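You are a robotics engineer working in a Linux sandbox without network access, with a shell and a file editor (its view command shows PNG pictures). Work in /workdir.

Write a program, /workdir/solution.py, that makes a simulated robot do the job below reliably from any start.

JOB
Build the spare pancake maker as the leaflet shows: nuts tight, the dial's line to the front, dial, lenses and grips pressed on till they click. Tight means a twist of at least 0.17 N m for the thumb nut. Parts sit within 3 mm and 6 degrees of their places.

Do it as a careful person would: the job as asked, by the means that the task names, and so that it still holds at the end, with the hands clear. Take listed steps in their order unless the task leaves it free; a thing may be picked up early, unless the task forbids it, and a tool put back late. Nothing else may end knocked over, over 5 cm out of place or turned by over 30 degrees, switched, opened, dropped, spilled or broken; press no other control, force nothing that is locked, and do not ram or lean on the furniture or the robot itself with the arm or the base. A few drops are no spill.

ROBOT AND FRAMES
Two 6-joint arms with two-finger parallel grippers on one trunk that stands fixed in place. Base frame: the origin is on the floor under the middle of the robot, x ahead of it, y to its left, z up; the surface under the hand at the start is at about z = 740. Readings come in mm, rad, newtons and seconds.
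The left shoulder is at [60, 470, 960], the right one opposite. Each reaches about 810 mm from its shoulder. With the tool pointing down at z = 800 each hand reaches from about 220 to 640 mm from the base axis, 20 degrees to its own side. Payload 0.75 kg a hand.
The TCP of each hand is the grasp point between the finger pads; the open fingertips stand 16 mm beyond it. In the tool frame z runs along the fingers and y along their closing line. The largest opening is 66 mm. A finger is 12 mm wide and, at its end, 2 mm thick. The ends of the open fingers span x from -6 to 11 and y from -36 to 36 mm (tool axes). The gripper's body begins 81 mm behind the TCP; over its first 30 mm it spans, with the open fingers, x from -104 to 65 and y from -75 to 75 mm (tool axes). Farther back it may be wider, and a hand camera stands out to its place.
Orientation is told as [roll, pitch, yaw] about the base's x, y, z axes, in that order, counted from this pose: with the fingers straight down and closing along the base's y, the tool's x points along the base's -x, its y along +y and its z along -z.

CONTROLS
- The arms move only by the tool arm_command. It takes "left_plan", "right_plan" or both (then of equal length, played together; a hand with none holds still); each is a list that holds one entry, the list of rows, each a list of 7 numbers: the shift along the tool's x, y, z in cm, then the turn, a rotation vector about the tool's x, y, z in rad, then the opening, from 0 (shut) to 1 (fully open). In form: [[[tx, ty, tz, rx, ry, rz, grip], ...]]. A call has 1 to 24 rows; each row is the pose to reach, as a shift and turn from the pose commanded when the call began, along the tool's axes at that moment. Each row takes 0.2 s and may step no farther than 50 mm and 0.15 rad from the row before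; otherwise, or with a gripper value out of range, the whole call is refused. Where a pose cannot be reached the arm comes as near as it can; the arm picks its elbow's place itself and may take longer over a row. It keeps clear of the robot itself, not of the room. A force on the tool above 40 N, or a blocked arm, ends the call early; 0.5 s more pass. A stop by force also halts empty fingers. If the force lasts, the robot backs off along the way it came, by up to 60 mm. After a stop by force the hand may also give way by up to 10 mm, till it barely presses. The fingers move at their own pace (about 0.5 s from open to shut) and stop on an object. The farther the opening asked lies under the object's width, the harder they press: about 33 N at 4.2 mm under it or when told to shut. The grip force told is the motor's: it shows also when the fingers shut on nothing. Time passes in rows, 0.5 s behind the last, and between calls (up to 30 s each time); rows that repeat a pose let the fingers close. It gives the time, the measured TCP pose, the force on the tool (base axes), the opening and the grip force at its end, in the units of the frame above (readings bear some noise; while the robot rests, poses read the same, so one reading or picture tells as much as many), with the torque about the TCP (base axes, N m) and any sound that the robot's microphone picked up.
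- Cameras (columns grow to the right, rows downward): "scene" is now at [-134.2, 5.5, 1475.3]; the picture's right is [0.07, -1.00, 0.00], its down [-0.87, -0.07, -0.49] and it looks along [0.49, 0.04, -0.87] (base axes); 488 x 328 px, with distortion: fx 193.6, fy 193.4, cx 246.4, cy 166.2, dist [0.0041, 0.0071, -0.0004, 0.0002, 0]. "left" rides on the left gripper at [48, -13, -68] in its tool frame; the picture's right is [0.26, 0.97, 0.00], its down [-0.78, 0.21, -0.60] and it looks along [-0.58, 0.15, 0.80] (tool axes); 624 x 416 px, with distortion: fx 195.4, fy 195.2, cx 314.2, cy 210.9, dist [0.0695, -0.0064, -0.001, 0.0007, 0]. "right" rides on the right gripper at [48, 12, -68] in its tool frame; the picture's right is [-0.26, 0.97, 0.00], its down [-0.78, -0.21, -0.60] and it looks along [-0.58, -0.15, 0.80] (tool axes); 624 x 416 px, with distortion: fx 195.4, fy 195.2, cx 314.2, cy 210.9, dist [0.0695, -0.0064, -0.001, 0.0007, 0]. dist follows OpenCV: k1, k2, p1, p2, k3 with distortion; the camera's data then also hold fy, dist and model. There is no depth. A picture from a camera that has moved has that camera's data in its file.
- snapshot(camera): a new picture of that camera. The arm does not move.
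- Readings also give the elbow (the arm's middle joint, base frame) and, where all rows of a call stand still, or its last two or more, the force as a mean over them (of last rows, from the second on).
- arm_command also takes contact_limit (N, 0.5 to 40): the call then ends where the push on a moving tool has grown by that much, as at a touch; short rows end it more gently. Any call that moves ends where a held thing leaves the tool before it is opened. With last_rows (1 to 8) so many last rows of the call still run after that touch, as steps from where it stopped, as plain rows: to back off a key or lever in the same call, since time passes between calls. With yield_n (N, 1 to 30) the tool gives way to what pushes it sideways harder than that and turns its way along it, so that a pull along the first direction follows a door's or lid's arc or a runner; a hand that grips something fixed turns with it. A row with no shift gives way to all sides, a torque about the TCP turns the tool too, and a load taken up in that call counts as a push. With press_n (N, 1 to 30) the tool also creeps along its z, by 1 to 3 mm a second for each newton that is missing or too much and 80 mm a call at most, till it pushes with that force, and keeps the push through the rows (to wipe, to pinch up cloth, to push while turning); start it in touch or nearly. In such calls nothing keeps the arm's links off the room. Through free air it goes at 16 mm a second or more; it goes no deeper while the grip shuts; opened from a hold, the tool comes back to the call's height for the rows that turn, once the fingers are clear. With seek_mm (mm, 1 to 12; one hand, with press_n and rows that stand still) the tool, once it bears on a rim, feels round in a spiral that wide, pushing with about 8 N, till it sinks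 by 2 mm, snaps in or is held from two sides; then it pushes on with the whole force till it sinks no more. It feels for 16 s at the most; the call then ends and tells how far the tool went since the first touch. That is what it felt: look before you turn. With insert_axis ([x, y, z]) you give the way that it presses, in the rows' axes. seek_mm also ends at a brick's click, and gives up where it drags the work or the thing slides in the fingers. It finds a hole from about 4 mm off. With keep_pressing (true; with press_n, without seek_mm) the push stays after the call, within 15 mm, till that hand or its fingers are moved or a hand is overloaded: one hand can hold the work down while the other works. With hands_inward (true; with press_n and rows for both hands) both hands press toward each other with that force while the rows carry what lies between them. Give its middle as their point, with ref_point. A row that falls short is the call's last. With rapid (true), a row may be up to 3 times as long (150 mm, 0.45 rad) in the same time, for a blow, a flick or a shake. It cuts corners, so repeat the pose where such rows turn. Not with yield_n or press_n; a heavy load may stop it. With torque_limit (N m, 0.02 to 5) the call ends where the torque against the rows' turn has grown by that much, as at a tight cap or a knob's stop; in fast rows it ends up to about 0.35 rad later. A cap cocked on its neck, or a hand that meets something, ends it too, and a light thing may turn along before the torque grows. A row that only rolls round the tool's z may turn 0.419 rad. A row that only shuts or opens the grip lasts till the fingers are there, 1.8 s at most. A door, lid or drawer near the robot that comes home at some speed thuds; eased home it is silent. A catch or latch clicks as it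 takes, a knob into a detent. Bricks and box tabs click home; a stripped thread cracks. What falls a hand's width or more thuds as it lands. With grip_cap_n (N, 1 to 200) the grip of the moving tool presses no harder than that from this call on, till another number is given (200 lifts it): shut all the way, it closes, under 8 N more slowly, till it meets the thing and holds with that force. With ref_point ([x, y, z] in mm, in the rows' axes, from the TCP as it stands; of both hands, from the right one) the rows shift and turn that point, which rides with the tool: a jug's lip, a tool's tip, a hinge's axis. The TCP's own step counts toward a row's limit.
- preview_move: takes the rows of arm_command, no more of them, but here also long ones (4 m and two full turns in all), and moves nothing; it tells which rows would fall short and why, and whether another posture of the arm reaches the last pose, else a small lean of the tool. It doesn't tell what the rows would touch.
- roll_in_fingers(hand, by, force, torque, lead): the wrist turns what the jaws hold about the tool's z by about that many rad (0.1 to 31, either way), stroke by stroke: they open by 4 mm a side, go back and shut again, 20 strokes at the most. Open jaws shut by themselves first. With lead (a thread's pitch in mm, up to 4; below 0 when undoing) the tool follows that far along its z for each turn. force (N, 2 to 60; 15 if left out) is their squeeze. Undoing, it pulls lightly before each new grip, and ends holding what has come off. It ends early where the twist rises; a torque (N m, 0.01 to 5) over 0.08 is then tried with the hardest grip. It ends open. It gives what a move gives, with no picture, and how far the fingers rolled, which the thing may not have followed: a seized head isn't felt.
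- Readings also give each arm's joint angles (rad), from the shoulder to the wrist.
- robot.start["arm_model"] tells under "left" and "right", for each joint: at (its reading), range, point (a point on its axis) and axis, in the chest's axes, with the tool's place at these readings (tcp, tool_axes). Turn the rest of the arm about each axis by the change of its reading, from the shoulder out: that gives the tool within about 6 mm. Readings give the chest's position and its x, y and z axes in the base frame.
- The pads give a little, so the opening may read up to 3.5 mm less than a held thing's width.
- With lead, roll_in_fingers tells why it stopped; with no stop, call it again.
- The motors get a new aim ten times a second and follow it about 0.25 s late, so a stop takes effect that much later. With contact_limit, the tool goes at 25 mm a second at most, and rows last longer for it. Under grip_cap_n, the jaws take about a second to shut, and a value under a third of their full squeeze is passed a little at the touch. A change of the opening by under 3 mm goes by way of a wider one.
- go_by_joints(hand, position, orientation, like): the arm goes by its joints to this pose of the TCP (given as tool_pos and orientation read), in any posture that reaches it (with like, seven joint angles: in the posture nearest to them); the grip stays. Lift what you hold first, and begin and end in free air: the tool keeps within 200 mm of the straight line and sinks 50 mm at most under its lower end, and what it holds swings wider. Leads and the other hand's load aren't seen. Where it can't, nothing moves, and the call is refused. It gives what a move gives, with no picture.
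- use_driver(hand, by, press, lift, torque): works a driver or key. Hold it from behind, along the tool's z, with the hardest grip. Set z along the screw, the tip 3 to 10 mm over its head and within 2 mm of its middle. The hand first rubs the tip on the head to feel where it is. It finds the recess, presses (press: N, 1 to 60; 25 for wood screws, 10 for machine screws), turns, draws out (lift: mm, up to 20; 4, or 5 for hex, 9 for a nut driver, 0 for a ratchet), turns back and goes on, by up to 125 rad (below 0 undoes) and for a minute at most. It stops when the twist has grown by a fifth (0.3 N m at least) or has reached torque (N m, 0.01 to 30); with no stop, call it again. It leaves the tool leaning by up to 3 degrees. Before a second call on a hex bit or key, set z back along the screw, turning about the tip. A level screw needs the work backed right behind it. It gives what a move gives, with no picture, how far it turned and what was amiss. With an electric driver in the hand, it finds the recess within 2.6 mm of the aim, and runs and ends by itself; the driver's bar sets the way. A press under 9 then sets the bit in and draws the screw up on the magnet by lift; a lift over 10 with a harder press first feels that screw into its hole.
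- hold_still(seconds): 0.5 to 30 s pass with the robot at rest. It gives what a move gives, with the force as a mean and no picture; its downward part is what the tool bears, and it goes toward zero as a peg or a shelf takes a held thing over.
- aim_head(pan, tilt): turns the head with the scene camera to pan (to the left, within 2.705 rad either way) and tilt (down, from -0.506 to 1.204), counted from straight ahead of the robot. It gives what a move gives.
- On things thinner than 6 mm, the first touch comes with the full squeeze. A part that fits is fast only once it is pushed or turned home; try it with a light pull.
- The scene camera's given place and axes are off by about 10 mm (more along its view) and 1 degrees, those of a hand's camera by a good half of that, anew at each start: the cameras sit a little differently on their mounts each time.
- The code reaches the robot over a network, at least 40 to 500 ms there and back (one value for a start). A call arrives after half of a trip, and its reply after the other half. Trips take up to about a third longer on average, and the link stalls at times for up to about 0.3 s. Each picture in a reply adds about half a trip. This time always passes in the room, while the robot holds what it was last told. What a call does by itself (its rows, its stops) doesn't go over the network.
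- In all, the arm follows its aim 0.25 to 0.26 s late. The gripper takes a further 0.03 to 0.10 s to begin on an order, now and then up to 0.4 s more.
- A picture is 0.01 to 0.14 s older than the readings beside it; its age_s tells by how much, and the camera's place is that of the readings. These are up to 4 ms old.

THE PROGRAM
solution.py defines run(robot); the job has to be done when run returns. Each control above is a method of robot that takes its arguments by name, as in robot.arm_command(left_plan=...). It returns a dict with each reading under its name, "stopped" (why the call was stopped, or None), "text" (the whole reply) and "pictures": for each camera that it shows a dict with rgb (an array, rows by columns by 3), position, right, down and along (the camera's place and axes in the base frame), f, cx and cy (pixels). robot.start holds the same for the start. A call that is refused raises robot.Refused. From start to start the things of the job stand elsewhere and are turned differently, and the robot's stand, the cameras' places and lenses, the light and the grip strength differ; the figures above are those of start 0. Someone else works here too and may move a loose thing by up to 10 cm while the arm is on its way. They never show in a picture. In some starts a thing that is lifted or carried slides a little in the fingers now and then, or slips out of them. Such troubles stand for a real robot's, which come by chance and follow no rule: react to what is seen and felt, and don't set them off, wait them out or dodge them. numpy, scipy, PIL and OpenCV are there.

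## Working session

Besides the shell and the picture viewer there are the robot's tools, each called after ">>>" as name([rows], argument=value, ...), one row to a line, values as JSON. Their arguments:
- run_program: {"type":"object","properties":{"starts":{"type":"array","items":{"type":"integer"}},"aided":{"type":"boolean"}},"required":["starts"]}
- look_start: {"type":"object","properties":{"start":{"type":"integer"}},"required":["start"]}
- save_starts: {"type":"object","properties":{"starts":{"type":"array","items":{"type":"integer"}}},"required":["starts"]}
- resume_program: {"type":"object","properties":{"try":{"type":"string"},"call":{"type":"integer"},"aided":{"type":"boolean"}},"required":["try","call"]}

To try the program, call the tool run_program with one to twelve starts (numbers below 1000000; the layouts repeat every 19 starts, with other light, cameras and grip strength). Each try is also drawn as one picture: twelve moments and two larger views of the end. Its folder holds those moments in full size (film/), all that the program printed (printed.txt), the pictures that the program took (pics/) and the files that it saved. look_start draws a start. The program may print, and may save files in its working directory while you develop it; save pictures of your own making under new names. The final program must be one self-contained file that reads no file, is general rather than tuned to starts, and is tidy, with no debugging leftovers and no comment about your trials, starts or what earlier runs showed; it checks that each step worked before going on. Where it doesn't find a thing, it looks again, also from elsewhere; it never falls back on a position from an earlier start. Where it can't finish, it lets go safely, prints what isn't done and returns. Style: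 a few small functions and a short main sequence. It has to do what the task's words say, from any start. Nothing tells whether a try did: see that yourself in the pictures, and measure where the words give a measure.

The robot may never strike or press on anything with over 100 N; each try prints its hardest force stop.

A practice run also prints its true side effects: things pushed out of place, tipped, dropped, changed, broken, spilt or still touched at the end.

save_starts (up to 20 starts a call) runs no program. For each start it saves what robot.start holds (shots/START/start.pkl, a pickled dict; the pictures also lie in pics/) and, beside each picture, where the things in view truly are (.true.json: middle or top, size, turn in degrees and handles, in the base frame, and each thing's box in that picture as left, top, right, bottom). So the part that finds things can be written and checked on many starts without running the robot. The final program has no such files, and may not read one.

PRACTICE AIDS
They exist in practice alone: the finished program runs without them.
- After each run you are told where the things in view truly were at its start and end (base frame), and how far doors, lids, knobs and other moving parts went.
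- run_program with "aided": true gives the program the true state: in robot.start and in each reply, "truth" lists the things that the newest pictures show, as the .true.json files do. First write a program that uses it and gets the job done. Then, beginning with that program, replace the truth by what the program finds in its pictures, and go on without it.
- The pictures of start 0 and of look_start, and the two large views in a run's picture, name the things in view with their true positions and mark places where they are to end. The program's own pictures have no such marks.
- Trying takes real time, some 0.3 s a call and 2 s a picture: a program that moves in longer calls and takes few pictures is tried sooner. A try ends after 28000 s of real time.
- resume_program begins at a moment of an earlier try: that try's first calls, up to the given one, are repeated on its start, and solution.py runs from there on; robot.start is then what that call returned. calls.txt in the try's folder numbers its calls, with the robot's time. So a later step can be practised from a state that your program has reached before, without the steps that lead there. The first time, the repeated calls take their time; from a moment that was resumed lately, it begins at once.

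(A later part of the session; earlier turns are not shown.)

>>> run_program(starts=[39,41,42,43,46,47,49,52,53,54], aided=true)

```text
start 39: the program ran to its end; ended at 2247 s after 1162 calls; force stops 0; side effects: pm plate is still touched; pm grip1 is still touched; picture: runs/024_start39/film.png
truly, at the start (base frame, mm): pancake maker housing middle [513.0, 12.0, 769.0], turned -89.0 degrees; thermostat middle [275.0, -62.0, 760.0], turned -15.0 degrees; heat fuse middle [292.0, 205.0, 748.0], turned 67.0 degrees; control cover middle [387.0, 212.0, 758.0], turned -107.0 degrees; heat shield middle [546.0, 227.0, 752.0], turned -94.0 degrees; insulator middle [618.0, -175.0, 753.0], turned -34.0 degrees; insulator middle [366.0, -171.0, 753.0], turned 159.0 degrees; insulator middle [513.0, -178.0, 753.0], turned 34.0 degrees; heating element middle [455.0, 425.0, 764.0], turned -79.0 degrees; hot plate middle [476.0, -331.0, 755.0], turned 175.0 degrees; heat dial middle [414.0, 311.0, 748.0], turned -57.0 degrees; red lens middle [316.0, 146.0, 748.0], turned -79.0 degrees; green lens middle [311.0, 97.0, 748.0], turned -75.0 degrees; thumb nut middle [348.0, -9.0, 747.0], turned -95.0 degrees; handle grip middle [429.0, -121.0, 757.0], turned 33.0 degrees; thumb nut middle [326.0, -60.0, 747.0], turned -75.0 degrees
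truly, at the end (base frame, mm): pancake maker housing middle [285.0, 164.0, 769.0], turned -163.0 degrees; control cover middle [257.0, 254.0, 768.0], turned -163.0 degrees; hot plate middle [295.0, 134.0, 797.0], turned 17.0 degrees; heat dial middle [257.0, 254.0, 787.0], turned -164.0 degrees; red lens middle [292.0, 264.0, 786.0], turned 171.0 degrees; green lens middle [223.0, 243.0, 786.0], turned -12.0 degrees; thumb nut middle [345.0, 229.0, 794.0], turned -145.0 degrees; handle grip middle [403.0, 167.0, 804.0], turned 97.0 degrees; thumb nut middle [244.0, 38.0, 794.0], turned 173.0 degrees; handle grip middle [185.0, 107.0, 849.0], turned 52.0 degrees; element rest middle [467.0, 427.0, 750.0], turned -79.0 degrees
Setback: an arm halted: out of reach
Setback: an arm halted: out of reach
Setback: an arm halted: out of reach
Setback: the housing is not where it was
Setback: an arm halted: stopped in row 4 (left hand): the held thing left the tool; the commanded pose is now the measured one
Setback: an arm halted: stopped in row 4 (left hand): the held thing left the tool; the commanded pose is now the measured one
CRASH SystemError('too many troubles')

start 41: the program ran to its end; ended at 2131 s after 1002 calls; force stops 0; side effects: none; picture: runs/024_start41/film.png
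truly, at the start (base frame, mm): pancake maker housing middle [450.0, 71.0, 769.0], turned -178.0 degrees; thermostat middle [318.0, 449.0, 760.0], turned 3.0 degrees; heat fuse middle [385.0, 524.0, 748.0], turned -2.0 degrees; control cover middle [296.0, 353.0, 758.0], turned -107.0 degrees; heat shield middle [576.0, 321.0, 752.0], turned 31.0 degrees; insulator middle [336.0, -265.0, 753.0], turned 81.0 degrees; insulator middle [388.0, -104.0, 753.0], turned -76.0 degrees; insulator middle [315.0, -201.0, 753.0], turned -78.0 degrees; heating element middle [492.0, 532.0, 764.0], turned -86.0 degrees; hot plate middle [532.0, -282.0, 755.0], turned -166.0 degrees; heat dial middle [441.0, 252.0, 748.0], turned -154.0 degrees; red lens middle [279.0, 241.0, 748.0], turned -116.0 degrees; green lens middle [355.0, 247.0, 748.0], turned -140.0 degrees; thumb nut middle [284.0, 107.0, 747.0], turned -56.0 degrees; handle grip middle [297.0, -63.0, 757.0], turned -1.0 degrees; thumb nut middle [315.0, 30.0, 747.0], turned -72.0 degrees
truly, at the end (base frame, mm): pancake maker housing middle [298.0, 100.0, 769.0], turned -157.0 degrees; control cover middle [261.0, 186.0, 768.0], turned -157.0 degrees; hot plate middle [310.0, 70.0, 797.0], turned 23.0 degrees; heat dial middle [261.0, 186.0, 787.0], turned -157.0 degrees; red lens middle [294.0, 200.0, 786.0], turned -42.0 degrees; thumb nut middle [351.0, 170.0, 794.0], turned -161.0 degrees; handle grip middle [415.0, 113.0, 804.0], turned -125.0 degrees; thumb nut middle [270.0, -30.0, 794.0], turned -97.0 degrees; handle grip middle [206.0, 26.0, 804.0], turned 149.0 degrees; element rest middle [504.0, 533.0, 750.0], turned -86.0 degrees
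Setback: the cover is not where it was
Setback: the shield does not go in
Setback: an arm halted: stopped in row 3 (right hand): the held thing left the tool; the commanded pose is now the measured one
The pancake maker is built.

start 42: the program ran to its end; ended at 564 s after 251 calls; force stops 0; side effects: pm lens1 is still touched; picture: runs/024_start42/film.png
truly, at the start (base frame, mm): pancake maker housing middle [506.0, 0.0, 769.0], turned -89.0 degrees; thermostat middle [313.0, 182.0, 760.0], turned -106.0 degrees; heat fuse middle [410.0, 336.0, 748.0], turned -61.0 degrees; control cover middle [306.0, 276.0, 758.0], turned 99.0 degrees; heat shield middle [497.0, 219.0, 752.0], turned -173.0 degrees; insulator middle [358.0, -373.0, 753.0], turned -24.0 degrees; insulator middle [382.0, -186.0, 753.0], turned -178.0 degrees; insulator middle [363.0, -258.0, 753.0], turned 74.0 degrees; heating element middle [537.0, 413.0, 764.0], turned -110.0 degrees; hot plate middle [529.0, -264.0, 755.0], turned -84.0 degrees; heat dial middle [381.0, 289.0, 748.0], turned 71.0 degrees; red lens middle [274.0, 128.0, 748.0], turned -60.0 degrees; green lens middle [346.0, -56.0, 748.0], turned -108.0 degrees; thumb nut middle [297.0, -50.0, 747.0], turned -109.0 degrees; handle grip middle [302.0, -172.0, 757.0], turned 172.0 degrees; thumb nut middle [294.0, -100.0, 747.0], turned -35.0 degrees
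truly, at the end (base frame, mm): pancake maker housing middle [506.0, 0.0, 769.0], turned -90.0 degrees; thermostat middle [415.0, 0.0, 770.0], turned -89.0 degrees; control cover middle [412.0, -1.0, 768.0], turned -89.0 degrees; heat shield middle [497.0, 219.0, 752.0], turned -173.0 degrees; insulator middle [358.0, -373.0, 753.0], turned -24.0 degrees; insulator middle [382.0, -186.0, 753.0], turned -178.0 degrees; insulator middle [363.0, -258.0, 753.0], turned 74.0 degrees; heating element middle [537.0, 413.0, 764.0], turned -110.0 degrees; hot plate middle [529.0, -264.0, 755.0], turned -84.0 degrees; heat dial middle [381.0, 289.0, 748.0], turned 71.0 degrees; red lens middle [274.0, 128.0, 748.0], turned -60.0 degrees; green lens middle [346.0, -58.0, 779.0], turned -108.0 degrees; thumb nut middle [297.0, -50.0, 747.0], turned -109.0 degrees; handle grip middle [302.0, -172.0, 757.0], turned 172.0 degrees; thumb nut middle [294.0, -100.0, 747.0], turned -35.0 degrees; handle grip middle [292.0, -282.0, 757.0], turned -104.0 degrees
Setback: the thermostat is not where it was
Setback: the green lens is not where it was
Setback: the green lens is not where it was
Setback: the green lens is not where it was
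Setback: the green lens is not where it was
Setback: the green lens is not where it was
CRASH SystemError('too many troubles')

start 43: the program ran to its end; ended at 1138 s after 507 calls; force stops 0; side effects: pm element is still touched; picture: runs/024_start43/film.png
truly, at the start (base frame, mm): pancake maker housing middle [561.0, 49.0, 769.0], turned -98.0 degrees; thermostat middle [421.0, 249.0, 760.0], turned 152.0 degrees; heat fuse middle [364.0, 184.0, 748.0], turned -135.0 degrees; control cover middle [349.0, 392.0, 758.0], turned 123.0 degrees; heat shield middle [564.0, 269.0, 752.0], turned -83.0 degrees; insulator middle [357.0, -337.0, 753.0], turned 91.0 degrees; insulator middle [362.0, -261.0, 753.0], turned -5.0 degrees; insulator middle [436.0, -180.0, 753.0], turned -103.0 degrees; heating element middle [647.0, 446.0, 764.0], turned -88.0 degrees; hot plate middle [581.0, -228.0, 755.0], turned -92.0 degrees; heat dial middle [436.0, 399.0, 748.0], turned -139.0 degrees; red lens middle [320.0, 149.0, 748.0], turned -71.0 degrees; green lens middle [392.0, 108.0, 748.0], turned -69.0 degrees; thumb nut middle [344.0, 55.0, 747.0], turned 145.0 degrees; handle grip middle [340.0, -127.0, 757.0], turned -111.0 degrees; thumb nut middle [358.0, -26.0, 747.0], turned 23.0 degrees
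truly, at the end (base frame, mm): pancake maker housing middle [399.0, 90.0, 769.0], turned -150.0 degrees; control cover middle [352.0, 171.0, 768.0], turned -150.0 degrees; heat shield middle [416.0, 62.0, 762.0], turned -150.0 degrees; insulator middle [370.0, 61.0, 766.0], turned -69.0 degrees; insulator middle [438.0, 24.0, 766.0], turned -139.0 degrees; insulator middle [438.0, 101.0, 766.0], turned -165.0 degrees; heating element middle [422.0, 51.0, 785.0], turned 31.0 degrees; hot plate middle [581.0, -228.0, 755.0], turned -92.0 degrees; heat dial middle [352.0, 171.0, 787.0], turned -149.0 degrees; red lens middle [383.0, 189.0, 786.0], turned -171.0 degrees; green lens middle [321.0, 153.0, 786.0], turned 101.0 degrees; thumb nut middle [439.0, 246.0, 747.0], turned -169.0 degrees; handle grip middle [364.0, -182.0, 757.0], turned -105.0 degrees; thumb nut middle [439.0, -257.0, 747.0], turned 70.0 degrees; handle grip middle [517.0, 191.0, 757.0], turned -77.0 degrees; leaflet middle [848.0, 86.0, 873.0], turned -92.0 degrees
Setback: an arm halted: stopped in row 7 (left hand): the held thing left the tool; the commanded pose is now the measured one
Setback: the dial has been moved
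Setback: the element has been moved
Setback: the element has been moved
Setback: the element has been moved
Setback: the element is not where it was
CRASH SystemError('too many troubles')

start 46: the program ran to its end; ended at 1782 s after 982 calls; force stops 0; side effects: none; picture: runs/024_start46/film.png
truly, at the start (base frame, mm): pancake maker housing middle [524.0, 13.0, 769.0], turned -2.0 degrees; thermostat middle [376.0, 401.0, 760.0], turned -68.0 degrees; heat fuse middle [451.0, 521.0, 748.0], turned -89.0 degrees; control cover middle [312.0, 268.0, 758.0], turned -81.0 degrees; heat shield middle [517.0, 238.0, 752.0], turned -89.0 degrees; insulator middle [335.0, -341.0, 753.0], turned -84.0 degrees; insulator middle [268.0, 10.0, 753.0], turned -67.0 degrees; insulator middle [377.0, -183.0, 753.0], turned -151.0 degrees; heating element middle [550.0, 389.0, 764.0], turned -90.0 degrees; hot plate middle [535.0, -292.0, 755.0], turned -98.0 degrees; heat dial middle [404.0, 218.0, 748.0], turned -10.0 degrees; red lens middle [312.0, 140.0, 748.0], turned 71.0 degrees; green lens middle [297.0, 69.0, 748.0], turned 37.0 degrees; thumb nut middle [383.0, -4.0, 747.0], turned -69.0 degrees; handle grip middle [375.0, -72.0, 757.0], turned 92.0 degrees; thumb nut middle [332.0, -49.0, 747.0], turned 7.0 degrees
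truly, at the end (base frame, mm): pancake maker housing middle [319.0, 46.0, 769.0], turned 12.0 degrees; control cover middle [338.0, -45.0, 768.0], turned 12.0 degrees; hot plate middle [311.0, 78.0, 797.0], turned -167.0 degrees; heat dial middle [338.0, -45.0, 787.0], turned 11.0 degrees; thumb nut middle [370.0, 168.0, 794.0], turned 30.0 degrees; handle grip middle [422.0, 102.0, 804.0], turned -54.0 degrees; thumb nut middle [254.0, -14.0, 794.0], turned -24.0 degrees; handle grip middle [201.0, 53.0, 804.0], turned -138.0 degrees; element rest middle [563.0, 389.0, 750.0], turned -90.0 degrees
solution.py:430: RuntimeWarning: covariance is not symmetric positive-semidefinite.
  steps = np.random.default_rng(0).multivariate_normal(np.zeros(6), 1.5 * spread, 3000)
The pancake maker is built.

start 47: the program ran to its end; ended at 1569 s after 862 calls; force stops 0; side effects: none; picture: runs/024_start47/film.png
truly, at the start (base frame, mm): pancake maker housing middle [541.0, 62.0, 769.0], turned -89.0 degrees; thermostat middle [314.0, 139.0, 760.0], turned -41.0 degrees; heat fuse middle [332.0, 280.0, 748.0], turned 167.0 degrees; control cover middle [391.0, 358.0, 758.0], turned 90.0 degrees; heat shield middle [565.0, 289.0, 752.0], turned 88.0 degrees; insulator middle [316.0, -271.0, 753.0], turned -126.0 degrees; insulator middle [368.0, -57.0, 753.0], turned -118.0 degrees; insulator middle [387.0, -279.0, 753.0], turned -166.0 degrees; heating element middle [626.0, 457.0, 764.0], turned -80.0 degrees; hot plate middle [555.0, -226.0, 755.0], turned -98.0 degrees; heat dial middle [460.0, 228.0, 748.0], turned -94.0 degrees; red lens middle [465.0, 185.0, 748.0], turned -101.0 degrees; green lens middle [379.0, 109.0, 748.0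], turned -95.0 degrees; thumb nut middle [340.0, 56.0, 747.0], turned -176.0 degrees; handle grip middle [336.0, -112.0, 757.0], turned -95.0 degrees; thumb nut middle [362.0, 7.0, 747.0], turned -90.0 degrees
truly, at the end (base frame, mm): pancake maker housing middle [367.0, 190.0, 769.0], turned -151.0 degrees; control cover middle [322.0, 272.0, 768.0], turned -151.0 degrees; hot plate middle [383.0, 162.0, 797.0], turned -151.0 degrees; heat dial middle [321.0, 272.0, 787.0], turned -150.0 degrees; red lens middle [353.0, 290.0, 786.0], turned 163.0 degrees; green lens middle [290.0, 255.0, 786.0], turned -21.0 degrees; thumb nut middle [413.0, 266.0, 794.0], turned 119.0 degrees; handle grip middle [481.0, 217.0, 804.0], turned 25.0 degrees; thumb nut middle [353.0, 59.0, 794.0], turned 73.0 degrees; handle grip middle [284.0, 107.0, 804.0], turned 156.0 degrees; element rest middle [639.0, 459.0, 750.0], turned -80.0 degrees
The pancake maker is built.

start 49: the program ran to its end; ended at 1750 s after 947 calls; force stops 2, the hardest at 42 N; side effects: none; picture: runs/024_start49/film.png
truly, at the start (base frame, mm): pancake maker housing middle [533.0, -38.0, 769.0], turned 93.0 degrees; thermostat middle [406.0, 143.0, 760.0], turned 39.0 degrees; heat fuse middle [353.0, 216.0, 748.0], turned -122.0 degrees; control cover middle [410.0, 415.0, 758.0], turned 3.0 degrees; heat shield middle [618.0, 226.0, 752.0], turned -28.0 degrees; insulator middle [298.0, 14.0, 753.0], turned 45.0 degrees; insulator middle [482.0, -315.0, 753.0], turned -114.0 degrees; insulator middle [425.0, -197.0, 753.0], turned -77.0 degrees; heating element middle [615.0, 429.0, 764.0], turned -93.0 degrees; hot plate middle [635.0, -372.0, 755.0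], turned 80.0 degrees; heat dial middle [427.0, 292.0, 748.0], turned -58.0 degrees; red lens middle [332.0, 106.0, 748.0], turned -30.0 degrees; green lens middle [364.0, 4.0, 748.0], turned 10.0 degrees; thumb nut middle [473.0, 117.0, 747.0], turned -96.0 degrees; handle grip middle [339.0, -168.0, 757.0], turned -94.0 degrees; thumb nut middle [363.0, -47.0, 747.0], turned -36.0 degrees
truly, at the end (base frame, mm): pancake maker housing middle [408.0, 187.0, 769.0], turned 52.0 degrees; control cover middle [483.0, 130.0, 768.0], turned 52.0 degrees; hot plate middle [382.0, 206.0, 797.0], turned 52.0 degrees; heat dial middle [483.0, 130.0, 787.0], turned 48.0 degrees; thumb nut middle [397.0, 100.0, 800.0], turned -104.0 degrees; handle grip middle [339.0, -168.0, 757.0], turned -94.0 degrees; thumb nut middle [485.0, 304.0, 750.0], turned 105.0 degrees; handle grip middle [421.0, -280.0, 757.0], turned -58.0 degrees; element rest middle [628.0, 429.0, 750.0], turned -93.0 degrees
Setback: the red lens is not where it was
Setback: the nut does not go in
Setback: the nut does not go in
Setback: the nut does not sit right
Setback: an arm halted: stopped in row 8 (left hand): the force on the tool passed its limit at 40 N (the readings are from after the stop); the commanded pose is now the measured one
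Setback: an arm halted: stopped in row 4 (left hand): the force on the tool passed its limit at 42 N (the readings are from after the stop); the commanded pose is now the measured one
CRASH SystemError('too many troubles')

start 52: the program ran to its end; ended at 719 s after 429 calls; force stops 0; side effects: pm lens0 is still touched; picture: runs/024_start52/film.png
truly, at the start (base frame, mm): pancake maker housing middle [543.0, -15.0, 769.0], turned -90.0 degrees; thermostat middle [413.0, 123.0, 760.0], turned -85.0 degrees; heat fuse middle [453.0, 189.0, 748.0], turned 8.0 degrees; control cover middle [434.0, 439.0, 758.0], turned 50.0 degrees; heat shield middle [599.0, 181.0, 752.0], turned 1.0 degrees; insulator middle [310.0, -146.0, 753.0], turned 9.0 degrees; insulator middle [409.0, -226.0, 753.0], turned -109.0 degrees; insulator middle [419.0, -378.0, 753.0], turned 88.0 degrees; heating element middle [637.0, 383.0, 764.0], turned -82.0 degrees; hot plate middle [557.0, -297.0, 755.0], turned -87.0 degrees; heat dial middle [455.0, 291.0, 748.0], turned 177.0 degrees; red lens middle [373.0, 170.0, 748.0], turned 120.0 degrees; green lens middle [320.0, 69.0, 748.0], turned 33.0 degrees; thumb nut middle [328.0, -25.0, 747.0], turned -98.0 degrees; handle grip middle [405.0, -174.0, 757.0], turned -99.0 degrees; thumb nut middle [380.0, -39.0, 747.0], turned -82.0 degrees
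truly, at the end (base frame, mm): pancake maker housing middle [384.0, 28.0, 769.0], turned -162.0 degrees; thermostat middle [356.0, 114.0, 770.0], turned -162.0 degrees; control cover middle [354.0, 118.0, 768.0], turned -162.0 degrees; heat shield middle [599.0, 181.0, 752.0], turned 1.0 degrees; insulator middle [310.0, -146.0, 753.0], turned 9.0 degrees; insulator middle [409.0, -226.0, 753.0], turned -109.0 degrees; insulator middle [419.0, -378.0, 753.0], turned 88.0 degrees; heating element middle [637.0, 383.0, 764.0], turned -82.0 degrees; hot plate middle [557.0, -297.0, 755.0], turned -87.0 degrees; heat dial middle [455.0, 291.0, 748.0], turned 177.0 degrees; red lens middle [389.0, 131.0, 796.0], turned 82.0 degrees; green lens middle [320.0, 107.0, 786.0], turned 33.0 degrees; thumb nut middle [316.0, 205.0, 747.0], turned -55.0 degrees; handle grip middle [405.0, -174.0, 757.0], turned -99.0 degrees; thumb nut middle [392.0, -297.0, 747.0], turned -127.0 degrees; handle grip middle [340.0, -222.0, 757.0], turned -157.0 degrees
Setback: the green lens is not where it was
Setback: the green lens is not where it was
Setback: the green lens is not where it was
Setback: the green lens is not where it was
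Setback: the red lens is not where it was
Setback: the red lens is not where it was
CRASH SystemError('too many troubles')

start 53: the program ran to its end; ended at 1861 s after 938 calls; force stops 0; side effects: none; picture: runs/024_start53/film.png
truly, at the start (base frame, mm): pancake maker housing middle [550.0, 84.0, 769.0], turned -87.0 degrees; thermostat middle [418.0, 300.0, 760.0], turned 104.0 degrees; heat fuse middle [587.0, 380.0, 748.0], turned -134.0 degrees; control cover middle [406.0, 472.0, 758.0], turned 6.0 degrees; heat shield middle [574.0, 275.0, 752.0], turned -90.0 degrees; insulator middle [441.0, -149.0, 753.0], turned -158.0 degrees; insulator middle [375.0, -68.0, 753.0], turned 117.0 degrees; insulator middle [433.0, -290.0, 753.0], turned 7.0 degrees; heating element middle [566.0, 464.0, 764.0], turned -90.0 degrees; hot plate middle [585.0, -197.0, 755.0], turned -93.0 degrees; heat dial middle [392.0, 362.0, 748.0], turned -89.0 degrees; red lens middle [391.0, 165.0, 748.0], turned -81.0 degrees; green lens middle [445.0, 232.0, 748.0], turned -78.0 degrees; thumb nut middle [360.0, 47.0, 747.0], turned 65.0 degrees; handle grip middle [451.0, -52.0, 757.0], turned -15.0 degrees; thumb nut middle [339.0, -14.0, 747.0], turned -78.0 degrees
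truly, at the end (base frame, mm): pancake maker housing middle [359.0, 193.0, 769.0], turned -146.0 degrees; control cover middle [307.0, 272.0, 768.0], turned -146.0 degrees; hot plate middle [376.0, 168.0, 797.0], turned -146.0 degrees; heat dial middle [307.0, 272.0, 787.0], turned -146.0 degrees; red lens middle [337.0, 292.0, 786.0], turned 174.0 degrees; green lens middle [277.0, 252.0, 786.0], turned 61.0 degrees; thumb nut middle [397.0, 273.0, 794.0], turned -48.0 degrees; handle grip middle [470.0, 230.0, 804.0], turned -172.0 degrees; thumb nut middle [355.0, 61.0, 794.0], turned -93.0 degrees; handle grip middle [282.0, 105.0, 804.0], turned 113.0 degrees; element rest middle [579.0, 464.0, 750.0], turned -90.0 degrees
Setback: an arm halted: stopped in row 8 (right hand): the held thing left the tool; the commanded pose is now the measured one
Setback: an arm halted: stopped in row 3 (left hand): the held thing left the tool; the commanded pose is now the measured one
The pancake maker is built.

start 54: the program ran to its end; ended at 1408 s after 687 calls; force stops 4, the hardest at 46 N; side effects: pm element is still touched; picture: runs/024_start54/film.png
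truly, at the start (base frame, mm): pancake maker housing middle [563.0, 59.0, 769.0], turned -88.0 degrees; thermostat middle [510.0, 460.0, 760.0], turned -59.0 degrees; heat fuse middle [433.0, 216.0, 748.0], turned 85.0 degrees; control cover middle [351.0, 386.0, 758.0], turned -44.0 degrees; heat shield middle [597.0, 266.0, 752.0], turned -101.0 degrees; insulator middle [366.0, 47.0, 753.0], turned 114.0 degrees; insulator middle [419.0, -84.0, 753.0], turned -119.0 degrees; insulator middle [344.0, -286.0, 753.0], turned 100.0 degrees; heating element middle [649.0, 460.0, 764.0], turned -74.0 degrees; hot plate middle [549.0, -290.0, 755.0], turned 76.0 degrees; heat dial middle [471.0, 362.0, 748.0], turned -93.0 degrees; red lens middle [458.0, 260.0, 748.0], turned 174.0 degrees; green lens middle [376.0, 108.0, 748.0], turned -106.0 degrees; thumb nut middle [483.0, -80.0, 747.0], turned 88.0 degrees; handle grip middle [343.0, -75.0, 757.0], turned -124.0 degrees; thumb nut middle [370.0, -13.0, 747.0], turned -104.0 degrees
truly, at the end (base frame, mm): pancake maker housing middle [394.0, 187.0, 769.0], turned -152.0 degrees; control cover middle [350.0, 269.0, 768.0], turned -152.0 degrees; heat shield middle [408.0, 158.0, 762.0], turned 88.0 degrees; heating element middle [401.0, 165.0, 775.0], turned -132.0 degrees; hot plate middle [428.0, 155.0, 799.0], turned 38.0 degrees; heat dial middle [350.0, 270.0, 787.0], turned -152.0 degrees; red lens middle [382.0, 286.0, 786.0], turned 130.0 degrees; green lens middle [318.0, 253.0, 786.0], turned -107.0 degrees; thumb nut middle [386.0, -193.0, 747.0], turned -140.0 degrees; handle grip middle [343.0, -75.0, 757.0], turned -124.0 degrees; thumb nut middle [370.0, -13.0, 747.0], turned -104.0 degrees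; handle grip middle [345.0, -128.0, 757.0], turned -18.0 degrees; element rest middle [662.0, 463.0, 750.0], turned -74.0 degrees
Setback: the housing is not where it was
Setback: the housing is not where it was
Setback: the plate does not sit right
Setback: an arm halted: stopped in row 5 (left hand): the force on the tool passed its limit at 41 N (the readings are from after the stop); the commanded pose is now the measured one
Setback: an arm halted: stopped in row 6 (left hand): the force on the tool passed its limit at 40 N (the readings are from after the stop); the commanded pose is now the measured one
Setback: an arm halted: stopped in row 4 (left hand): the force on the tool passed its limit at 41 N (the readings are from after the stop); the commanded pose is now the measured one
CRASH SystemError('too many troubles')
```

```bash
cd /workdir && ls && wc -l src/*.py x/*.py && grep -c . v/plan.txt; grep FAIL v/plan.txt | head
```

```text
__pycache__
all17.sh
base0.py
build.sh
bund.py
cal0.pkl
cams.pkl
ck.py
dev.py
ed.py
fing.py
hb.pkl
hb2.pkl
mb.py
mb1.pkl
mb2.pkl
mb3.pkl
mock
mock.py
mods.py
p1.py
parts.pkl
pics
rows.pkl
runs
shots
show.py
solution.py
src
src_old4
src_old5
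src_old7
start0
t1.py
t10.py
t11.py
t12.py
t13.py
t14.py
t15.py
t16.py
t17.py
t18.py
t19.py
t2.py
t20.py
t21.py
t22.py
t23.py
t24.py
t25.py
t26.py
t27.py
t28.py
t29.py
t3.py
t30.py
t31.py
t32.py
t33.py
t34.py
t35.py
t36.py
t37.py
t38.py
t39.py
t4.py
t40.py
t41.py
t42.py
t43.py
t44.py
t45.py
t5.py
t6.py
t7.py
t8.py
t9.py
tools.py
tr.sh
v
x
   105 src/a_geometry.py
   159 src/b_solids.py
    64 src/c_parts.py
   158 src/d_vision.py
   184 src/e_arm.py
    72 src/f_world.py
   254 src/g_hand.py
   340 src/i_plan.py
   185 src/j_find.py
   307 src/k_moves.py
   154 src/m_main.py
    39 x/data.py
    56 x/e1.py
    19 x/e2.py
    26 x/e3.py
    14 x/e4.py
     9 x/e5.py
     1 x/e6.py
     8 x/e7.py
    17 x/e8.py
    49 x/e9.py
   152 x/lib.py
     1 x/r.py
    33 x/servo.py
  2406 total
76
34 FAIL fu6 th3 co3 gr3 re3 di2 DHO12 sh2 in5 Rin6 in4 Rin6 in4 el3 Rgr8 DPL9 DPL4 DPL3 DPL3 DPL3 22s
65 FAIL !reach !reach !reach !reach !reach 15s
68 FAIL Rth7 Rin5 Rre7 Rgr6 Rnu4 Rnu6 DHO42 Rgr5 Rfu12 fu4 th5 !reach !reach !reach !reach !reach 14s
82 FAIL fu5 th5 co3 gr6 re3 di4 Rnu3 Rnu3 DHO26 sh7 in2 in5 in3 el3 DHO5 Rgr5 Rnu3 DPL11 DPL6 DPL6 DPL6 23s
83 FAIL fu5 th5 co3 gr6 re3 di4 Rnu3 Rgr6 Rnu3 DHO18 sh3 in2 in5 !reach !reach !reach !reach !reach 16s
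```

```bash
cd /workdir && cat src/a_geometry.py src/b_solids.py src/c_parts.py
```

```text
"""Builds the spare pancake maker in the leaflet's order.

The joints read some degrees wrong, so every grasp and every fit is steered by the hand's camera: the edges of
simple solid models of the parts are matched to the picture. Lengths are in mm, angles in rad, poses are 4 x 4.
"""
import contextlib
import functools
import itertools
import math
from collections import Counter
from dataclasses import dataclass

import cv2
import numpy as np
from scipy.spatial import ConvexHull, cKDTree
from scipy.spatial.distance import cdist
from scipy.spatial.transform import Rotation

TABLE = 740.0
UP = np.array([0.0, 0.0, 1.0])


class Trouble(Exception):
    """A step did not work."""


class Halt(Trouble):
    """A move was stopped before its end."""


# ---------------------------------------------------------------- poses

def turn(vector):
    return cv2.Rodrigues(np.asarray(vector, float))[0]


def turn_vector(rotation):
    return Rotation.from_matrix(rotation[:3, :3]).as_rotvec()


def pose(place=(0, 0, 0), rotation=np.eye(3)):
    result = np.eye(4)
    result[:3, :3], result[:3, 3] = rotation, place
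    return result


def upright(x, y, z=TABLE, yaw=0.0):
    return pose((x, y, z), turn((0, 0, yaw)))


def inverse(frame):
    return pose(-frame[:3, :3].T @ frame[:3, 3], frame[:3, :3].T)


def carry(frame, points):
    return np.asarray(points, float) @ frame[:3, :3].T + frame[:3, 3]


def nudged(frame, step):
    """The frame shifted by step[:3] and turned by step[3:], along its own axes."""
    return frame @ pose(step[:3], turn(step[3:]))


def step_between(first, second):
    relative = inverse(first) @ second
    return np.r_[relative[:3, 3], turn_vector(relative)]


def between(start, end, count):
    return np.array([nudged(start, step_between(start, end) * share) for share in np.linspace(0, 1, count)])


def adjoint(frame):
    """Turns small steps along the axes of a frame into steps along the axes that the frame is given in."""
    rotation = frame[:3, :3]
    return np.block([[rotation, np.cross(frame[:3, 3], rotation.T).T], [0 * rotation, rotation]])


def shifted(frame, shift):
    return pose(frame[:3, 3] + shift, frame[:3, :3])


def yaw_of(frame):
    return math.atan2(frame[1, 0], frame[0, 0])


def tilt_of(frame):
    return math.acos(min(abs(frame[2, 2]), 1.0))


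def wrap(angle, period=2 * math.pi):
    return (angle + period / 2) % period - period / 2


def norm(vectors):
    return np.linalg.norm(vectors, axis=-1)


def unit(vectors):
    return vectors / (norm(vectors)[..., None] + 1e-12)


def polar(radius, degrees):
    return radius * math.cos(math.radians(degrees)), radius * math.sin(math.radians(degrees))


# ---------------------------------------------------------------- solids: their edges, and where rays enter them

PAINT = 0.02


def spaced(length):
    count = int(np.clip(round(length / 2.0), 3, 150))
    return (np.arange(count)[:, None] + 0.5) / count


def line(start, end):
    start, end = np.asarray(start, float), np.asarray(end, float)
    share = spaced(norm(end - start))
    return np.c_[start + share * (end - start), np.tile(unit(end - start), (len(share), 1))]


def circle(centre, radius, z):
    angle = 2 * math.pi * spaced(max(2 * math.pi * radius, 32))
    return np.c_[centre + radius * np.c_[np.cos(angle), np.sin(angle)], 0 * angle + z,
                 -np.sin(angle), np.cos(angle), 0 * angle]


def within_radius(offset, rays, radius):
    """The stretch of each ray that lies within the radius of an axis; offset and rays are square to that axis."""
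    a, b = (rays ** 2).sum(-1) + 1e-12, (rays * offset).sum(-1)
    square = b * b - a * ((offset ** 2).sum(-1) - radius ** 2)
    root = np.sqrt(np.maximum(square, 0))
    return np.where(square > 0, (-b - root) / a, np.inf), (-b + root) / a


def within_heights(eye, rays, low, high):
    ends = (np.array([[low], [high]]) - eye[2]) / (rays[:, 2] + 1e-12)
    return ends.min(0), ends.max(0)


class Round:
    """An upright cylinder or tube. One with no height is a painted disc; a smooth one shows only its outline."""

    def __init__(self, colour, radius, low, high, at=(0, 0), bore=0.0, smooth=False):
        self.colour, self.radius, self.low, self.high, self.bore = colour, radius, low, max(high, low + PAINT), bore
        self.at, self.smooth = np.array(at, float), smooth

    def edges(self, eye):
        result = [circle(self.at, radius, self.high) for radius in (self.radius, self.bore) if radius]
        if self.high - self.low > 1:
            result.append(circle(self.at, self.radius, self.low))
            away = eye[:2] - self.at
            spread = math.degrees(math.acos(min(self.radius / norm(away), 1)))
            for side in (-spread, spread):
                foot = self.at + polar(self.radius + 0.02, math.degrees(math.atan2(away[1], away[0])) + side)
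                result.append(line((*foot, self.low), (*foot, self.high)))
        return np.vstack(result)

    def enter(self, eye, rays):
        top, bottom = within_heights(eye, rays, self.low, self.high)
        near, far = within_radius(eye[:2] - self.at, rays[:, :2], self.radius)
        depth = np.maximum(top, near)
        if self.bore:
            inside, wall = within_radius(eye[:2] - self.at, rays[:, :2], self.bore)
            depth = np.where((inside < depth) & (depth < wall), wall, depth)
        return np.where((depth < np.minimum(bottom, far)) & (depth > 0), depth, np.inf), depth == top


class Prism:
    """An upright convex prism, its corners counter-clockwise. One with no height is a painted patch."""
    smooth = False

    def __init__(self, colour, corners, low, high):
        self.colour, self.corners, self.low, self.high = colour, np.array(corners, float), low, max(high, low + PAINT)

    def edges(self, eye):
        result = []
        for a, b in zip(self.corners, np.roll(self.corners, -1, 0)):
            result.append(line((*a, self.high), (*b, self.high)))
            if self.high - self.low > 1:
                result += [line((*a, self.low), (*b, self.low)), line((*a, self.low), (*a, self.high))]
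        return np.vstack(result)

    def enter(self, eye, rays):
        top, bottom = within_heights(eye, rays, self.low, self.high)
        outward = (np.roll(self.corners, -1, 0) - self.corners)[:, ::-1] * (1, -1)
        rate = rays[:, :2] @ outward.T + 1e-12
        crossing = ((self.corners - eye[:2]) * outward).sum(1) / rate
        depth = np.maximum(top, np.where(rate < 0, crossing, -np.inf).max(1))
        leave = np.minimum(bottom, np.where(rate > 0, crossing, np.inf).min(1))
        return np.where((depth < leave) & (depth > 0), depth, np.inf), depth == top


class Rod:
    """A bent round rod along a level path."""
    smooth = False

    def __init__(self, colour, radius, path, z):
        self.colour, self.radius, self.path = colour, radius, np.array([(*point, z) for point in path], float)

    def edges(self, eye):
        axis = np.vstack([line(a, b) for a, b in zip(self.path, self.path[1:])])
        side = unit(np.cross(axis[:, 3:], eye - axis[:, :3])) * (self.radius + 0.05)
        return np.vstack([np.c_[axis[:, :3] + sign * side, axis[:, 3:]] for sign in (-1, 1)])

    def enter(self, eye, rays):
        along, length = unit(np.diff(self.path, axis=0)), norm(np.diff(self.path, axis=0))
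        offset = eye - self.path[:-1]
        start, rate = (offset * along).sum(1), rays @ along.T
        depth = within_radius(offset - start[:, None] * along, rays[:, None] - rate[..., None] * along, self.radius)[0]
        reach = start + rate * np.minimum(depth, 1e6)
        depth = np.where((reach > -0.5) & (reach < length + 0.5) & (depth > 0), depth, np.inf).min(1)
        return depth, np.ones(len(rays), bool)


class Blade:
    """A fan of triangles round its first corner. Only the edges between the given corners count as its outline."""
    smooth = False

    def __init__(self, colour, corners, outline):
        self.colour, self.corners, self.outline = colour, np.array(corners, float), outline

    def edges(self, eye):
        return np.vstack([line(self.corners[a], self.corners[b]) for a, b in self.outline])

    def enter(self, eye, rays):
        depth = np.full(len(rays), np.inf)
        for b, c in zip(self.corners[1:], self.corners[2:]):
            shares = rays @ np.linalg.inv(np.array([self.corners[0], b, c]) - eye)
            depth = np.minimum(depth, np.where((shares > 0).all(1), 1 / (shares.sum(1) + 1e-12), np.inf))
        return depth, np.ones(len(rays), bool)


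def box(colour, width, depth, low, high, at=(0, 0)):
    return Prism(colour, np.array([(-1, -1), (1, -1), (1, 1), (-1, 1)]) * (width / 2, depth / 2) + at, low, high)


def cap(colour, radius, height, bevel):
    """A cylinder with a rounded upper edge."""
    return [Round(colour, radius - bevel * inward, 0, height - bevel * down, smooth=True)
            for inward, down in ((0, 0.8), (0.3, 0.28), (0.8, 0))]


def frame_of_bars(colour, width, depth, wall, low, high, at):
    """Four bars round an opening of that width and depth."""
    x, y = at
    return ([box(colour, width + 2 * wall, wall, low, high, (x, y + s * (depth + wall) / 2)) for s in (-1, 1)]
            + [box(colour, wall, depth, low, high, (x + s * (width + wall) / 2, y)) for s in (-1, 1)])


def first_hit(bodies, eye, rays):
    """How far along each ray the first of the (solids, pose) bodies lies, its colour there, and a number per face."""
    depth, colour = np.full(len(rays), np.inf), np.tile(np.array(BLUE, float), (len(rays), 1))
    face = np.zeros(len(rays), int)
    for number, (solids, frame) in enumerate(bodies):
        local_eye, local_rays = carry(inverse(frame), eye), rays @ frame[:3, :3]
        for index, solid in enumerate(solids):
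            entry, on_top = solid.enter(local_eye, local_rays)
            nearer = np.flatnonzero(entry < depth)
            depth[nearer] = entry[nearer]
            face[nearer] = 1000 * number + 1 + (0 if solid.smooth else 1 + 2 * index + on_top[nearer])
            colour[nearer] = np.where(on_top[nearer], 1.0, 0.6)[:, None] * solid.colour
    return depth, colour, face

# ---------------------------------------------------------------- the parts; x to the right, y to the back, z up

BLUE, CREAM, WHITE, BLACK, DARK = (118, 135, 154), (205, 202, 187), (220, 219, 215), (45, 45, 45), (66, 64, 63)
YELLOW, BROWN, TEAL, RED, GREEN = (200, 167, 62), (111, 85, 70), (69, 125, 130), (182, 57, 53), (56, 154, 81)
DIM_CREAM, DIM_BLUE, METAL = (168, 165, 152), (75, 86, 98), (np.nan,) * 3
SIDES = (-1, 1)
PINS = [polar(45, angle) for angle in (90, 210, 330)]
STUDS = [polar(108, angle) for angle in (225, 45)]
PEGS = [(-113.4, 0), (113.4, 0)]
PANEL, FUSE, LAMP = -126.0, -34.0, 36.0

WEDGE = [(5.95, 0, 16), (-3.85, -0.4, 15), (-29.65, 6.6, -57), (16.05, 21.5, -34)]
KNUCKLE = [(x, y, z) for y in (3, 24) for x, z in ((16, -34), (23.5, -43), (27.5, -54), (26, -66), (-27, -57), (-27, -85))]


def on_finger(points, side, opening):
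    return (np.array(points) + (0, opening / 2, 0)) * (1, side, 1)


def ear(degrees, outline):
    corners = [(radius, -half) for radius, half in outline] + [(radius, half) for radius, half in outline[::-1]]
    return Prism(DARK, np.array(corners) @ turn((0, 0, math.radians(degrees)))[:2, :2].T, 0, 4.8)


def element_path():
    half = [(11, -75), (11, -63), (18.2, -54.9)] + [polar(57.8, angle) for angle in np.linspace(-66.4, 90, 12)]
    return half + [(-x, y) for x, y in half[-2::-1]]


MODELS = {
    "fingers": [Blade(BLACK, on_finger(WEDGE, s, 65.9), ((0, 1), (1, 2), (0, 3))) for s in SIDES],
    "housing": [Round(CREAM, 95.1, 4, 42.1, bore=91), Round(DIM_CREAM, 91, 4, 10),
                box(CREAM, 114.4, 79, 8, 10, (0, -119.3)),
                *frame_of_bars(CREAM, 107.1, 54.8, 3.25, 10, 14.9, (0, PANEL)),
                *frame_of_bars(BLACK, 35.25, 25.2, 3, 10, 14.8, (0, PANEL)),
                *frame_of_bars(BLACK, 15.25, 27.2, 3, 10, 14.8, (FUSE, PANEL)),
                *[Round(CREAM, 14.5, 3.2, 42.1, at) for at in STUDS], *[Round(METAL, 2.9, 42.1, 57, at) for at in STUDS],
                *[Round(METAL, 3.4, 10, 30.7, at) for at in PINS],
                box(CREAM, 41.2, 11.7, 10, 31, (0, -81.9)), box(CREAM, 6.2, 11.7, 31, 40.1, (0, -81.9)),
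                *[box(YELLOW, 8, 11.7, 31, 31, (11 * s, -81.9)) for s in SIDES]],
    "fuse": [box(YELLOW, 13.45, 25, 0.2, 16), *[box(METAL, 8.2, 4.2, 16, 16.1, (0, 8 * s)) for s in SIDES]],
    "thermostat": [box(BROWN, 33.4, 22.4, -0.4, 20.3), box(WHITE, 30.35, 5.4, 20.3, 20.3, (0, -8.4)),
                   Round(METAL, 2.7, 20.3, 38.8), *[box(YELLOW, 5.8, 6.6, 13.3, 14.3, (9 * s, 15.2)) for s in SIDES]],
    "cover": [box(TEAL, 105.7, 53.6, 0, 28), Round(BLACK, 4.65, 28, 28),
              *[Round(colour, radius, 28, top, (LAMP * s, 0)) for s, colour in zip(SIDES, (RED, GREEN))
                for radius, top in ((11, 28), (3.4, 37.8))],
              *[Round(WHITE, radius, 28, 28, polar(20.55, angle))
                for angle, radius in ((270, 1), (200, 1.5), (130, 2), (60, 2.5))]],
    "green lens": [Round(GREEN, 7.75, 0.3, 14, smooth=True)],
    "red lens": [Round(RED, 7.75, 0.3, 14, smooth=True)],
    "dial": [Round(BLACK, 13.8, -0.3, 16.3), box(WHITE, 3.6, 12.8, 16.3, 16.3, (0, -7.4))],
    "shield": [Round(METAL, 72.3, 0, 11.3, bore=70.6), Round(METAL, 70.6, 0, 2.3), Round(METAL, 12.75, 2.3, 24),
               *[Round(DIM_BLUE, 4.3, 2.3, 2.3, at) for at in PINS]],
    "insulator": [Round(WHITE, 17, 0, 17.8), Round(WHITE, 7.5, 17.8, 27), Round(BLACK, 3.9, 27, 27)],
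    "element": [Rod(DARK, 3.9, element_path(), 4), *[Rod(YELLOW, 3.9, [(11 * s, -75), (11 * s, -87)], 4) for s in SIDES]],
    "plate": [Round(DARK, 95, 0, 9, bore=92), Round(DARK, 92, 0, 5),
              *[ear(angle, ((90, 18.5), (122, 11.8), (125.7, 5))) for angle in (0, 180)],
              *[ear(angle, ((90, 16.6), (116, 11), (121, 4.9))) for angle in (45, 225)],
              *[Round(METAL, 5.35, 4.8, 31, at) for at in PEGS], *[Round(METAL, 4.2, 4.8, 4.8, at) for at in STUDS]],
    "nut": [Round(METAL, 12.15, 4.6, 15.1), Round(BLACK, 3.15, 15.1, 15.1)],
    "grip": cap(TEAL, 13, 34, 4),
    "rest": [box(METAL, 76, 128, 0, 3), *[box(METAL, 7, 128, 3, 20, (34.5 * s, 0)) for s in SIDES]],
}
```

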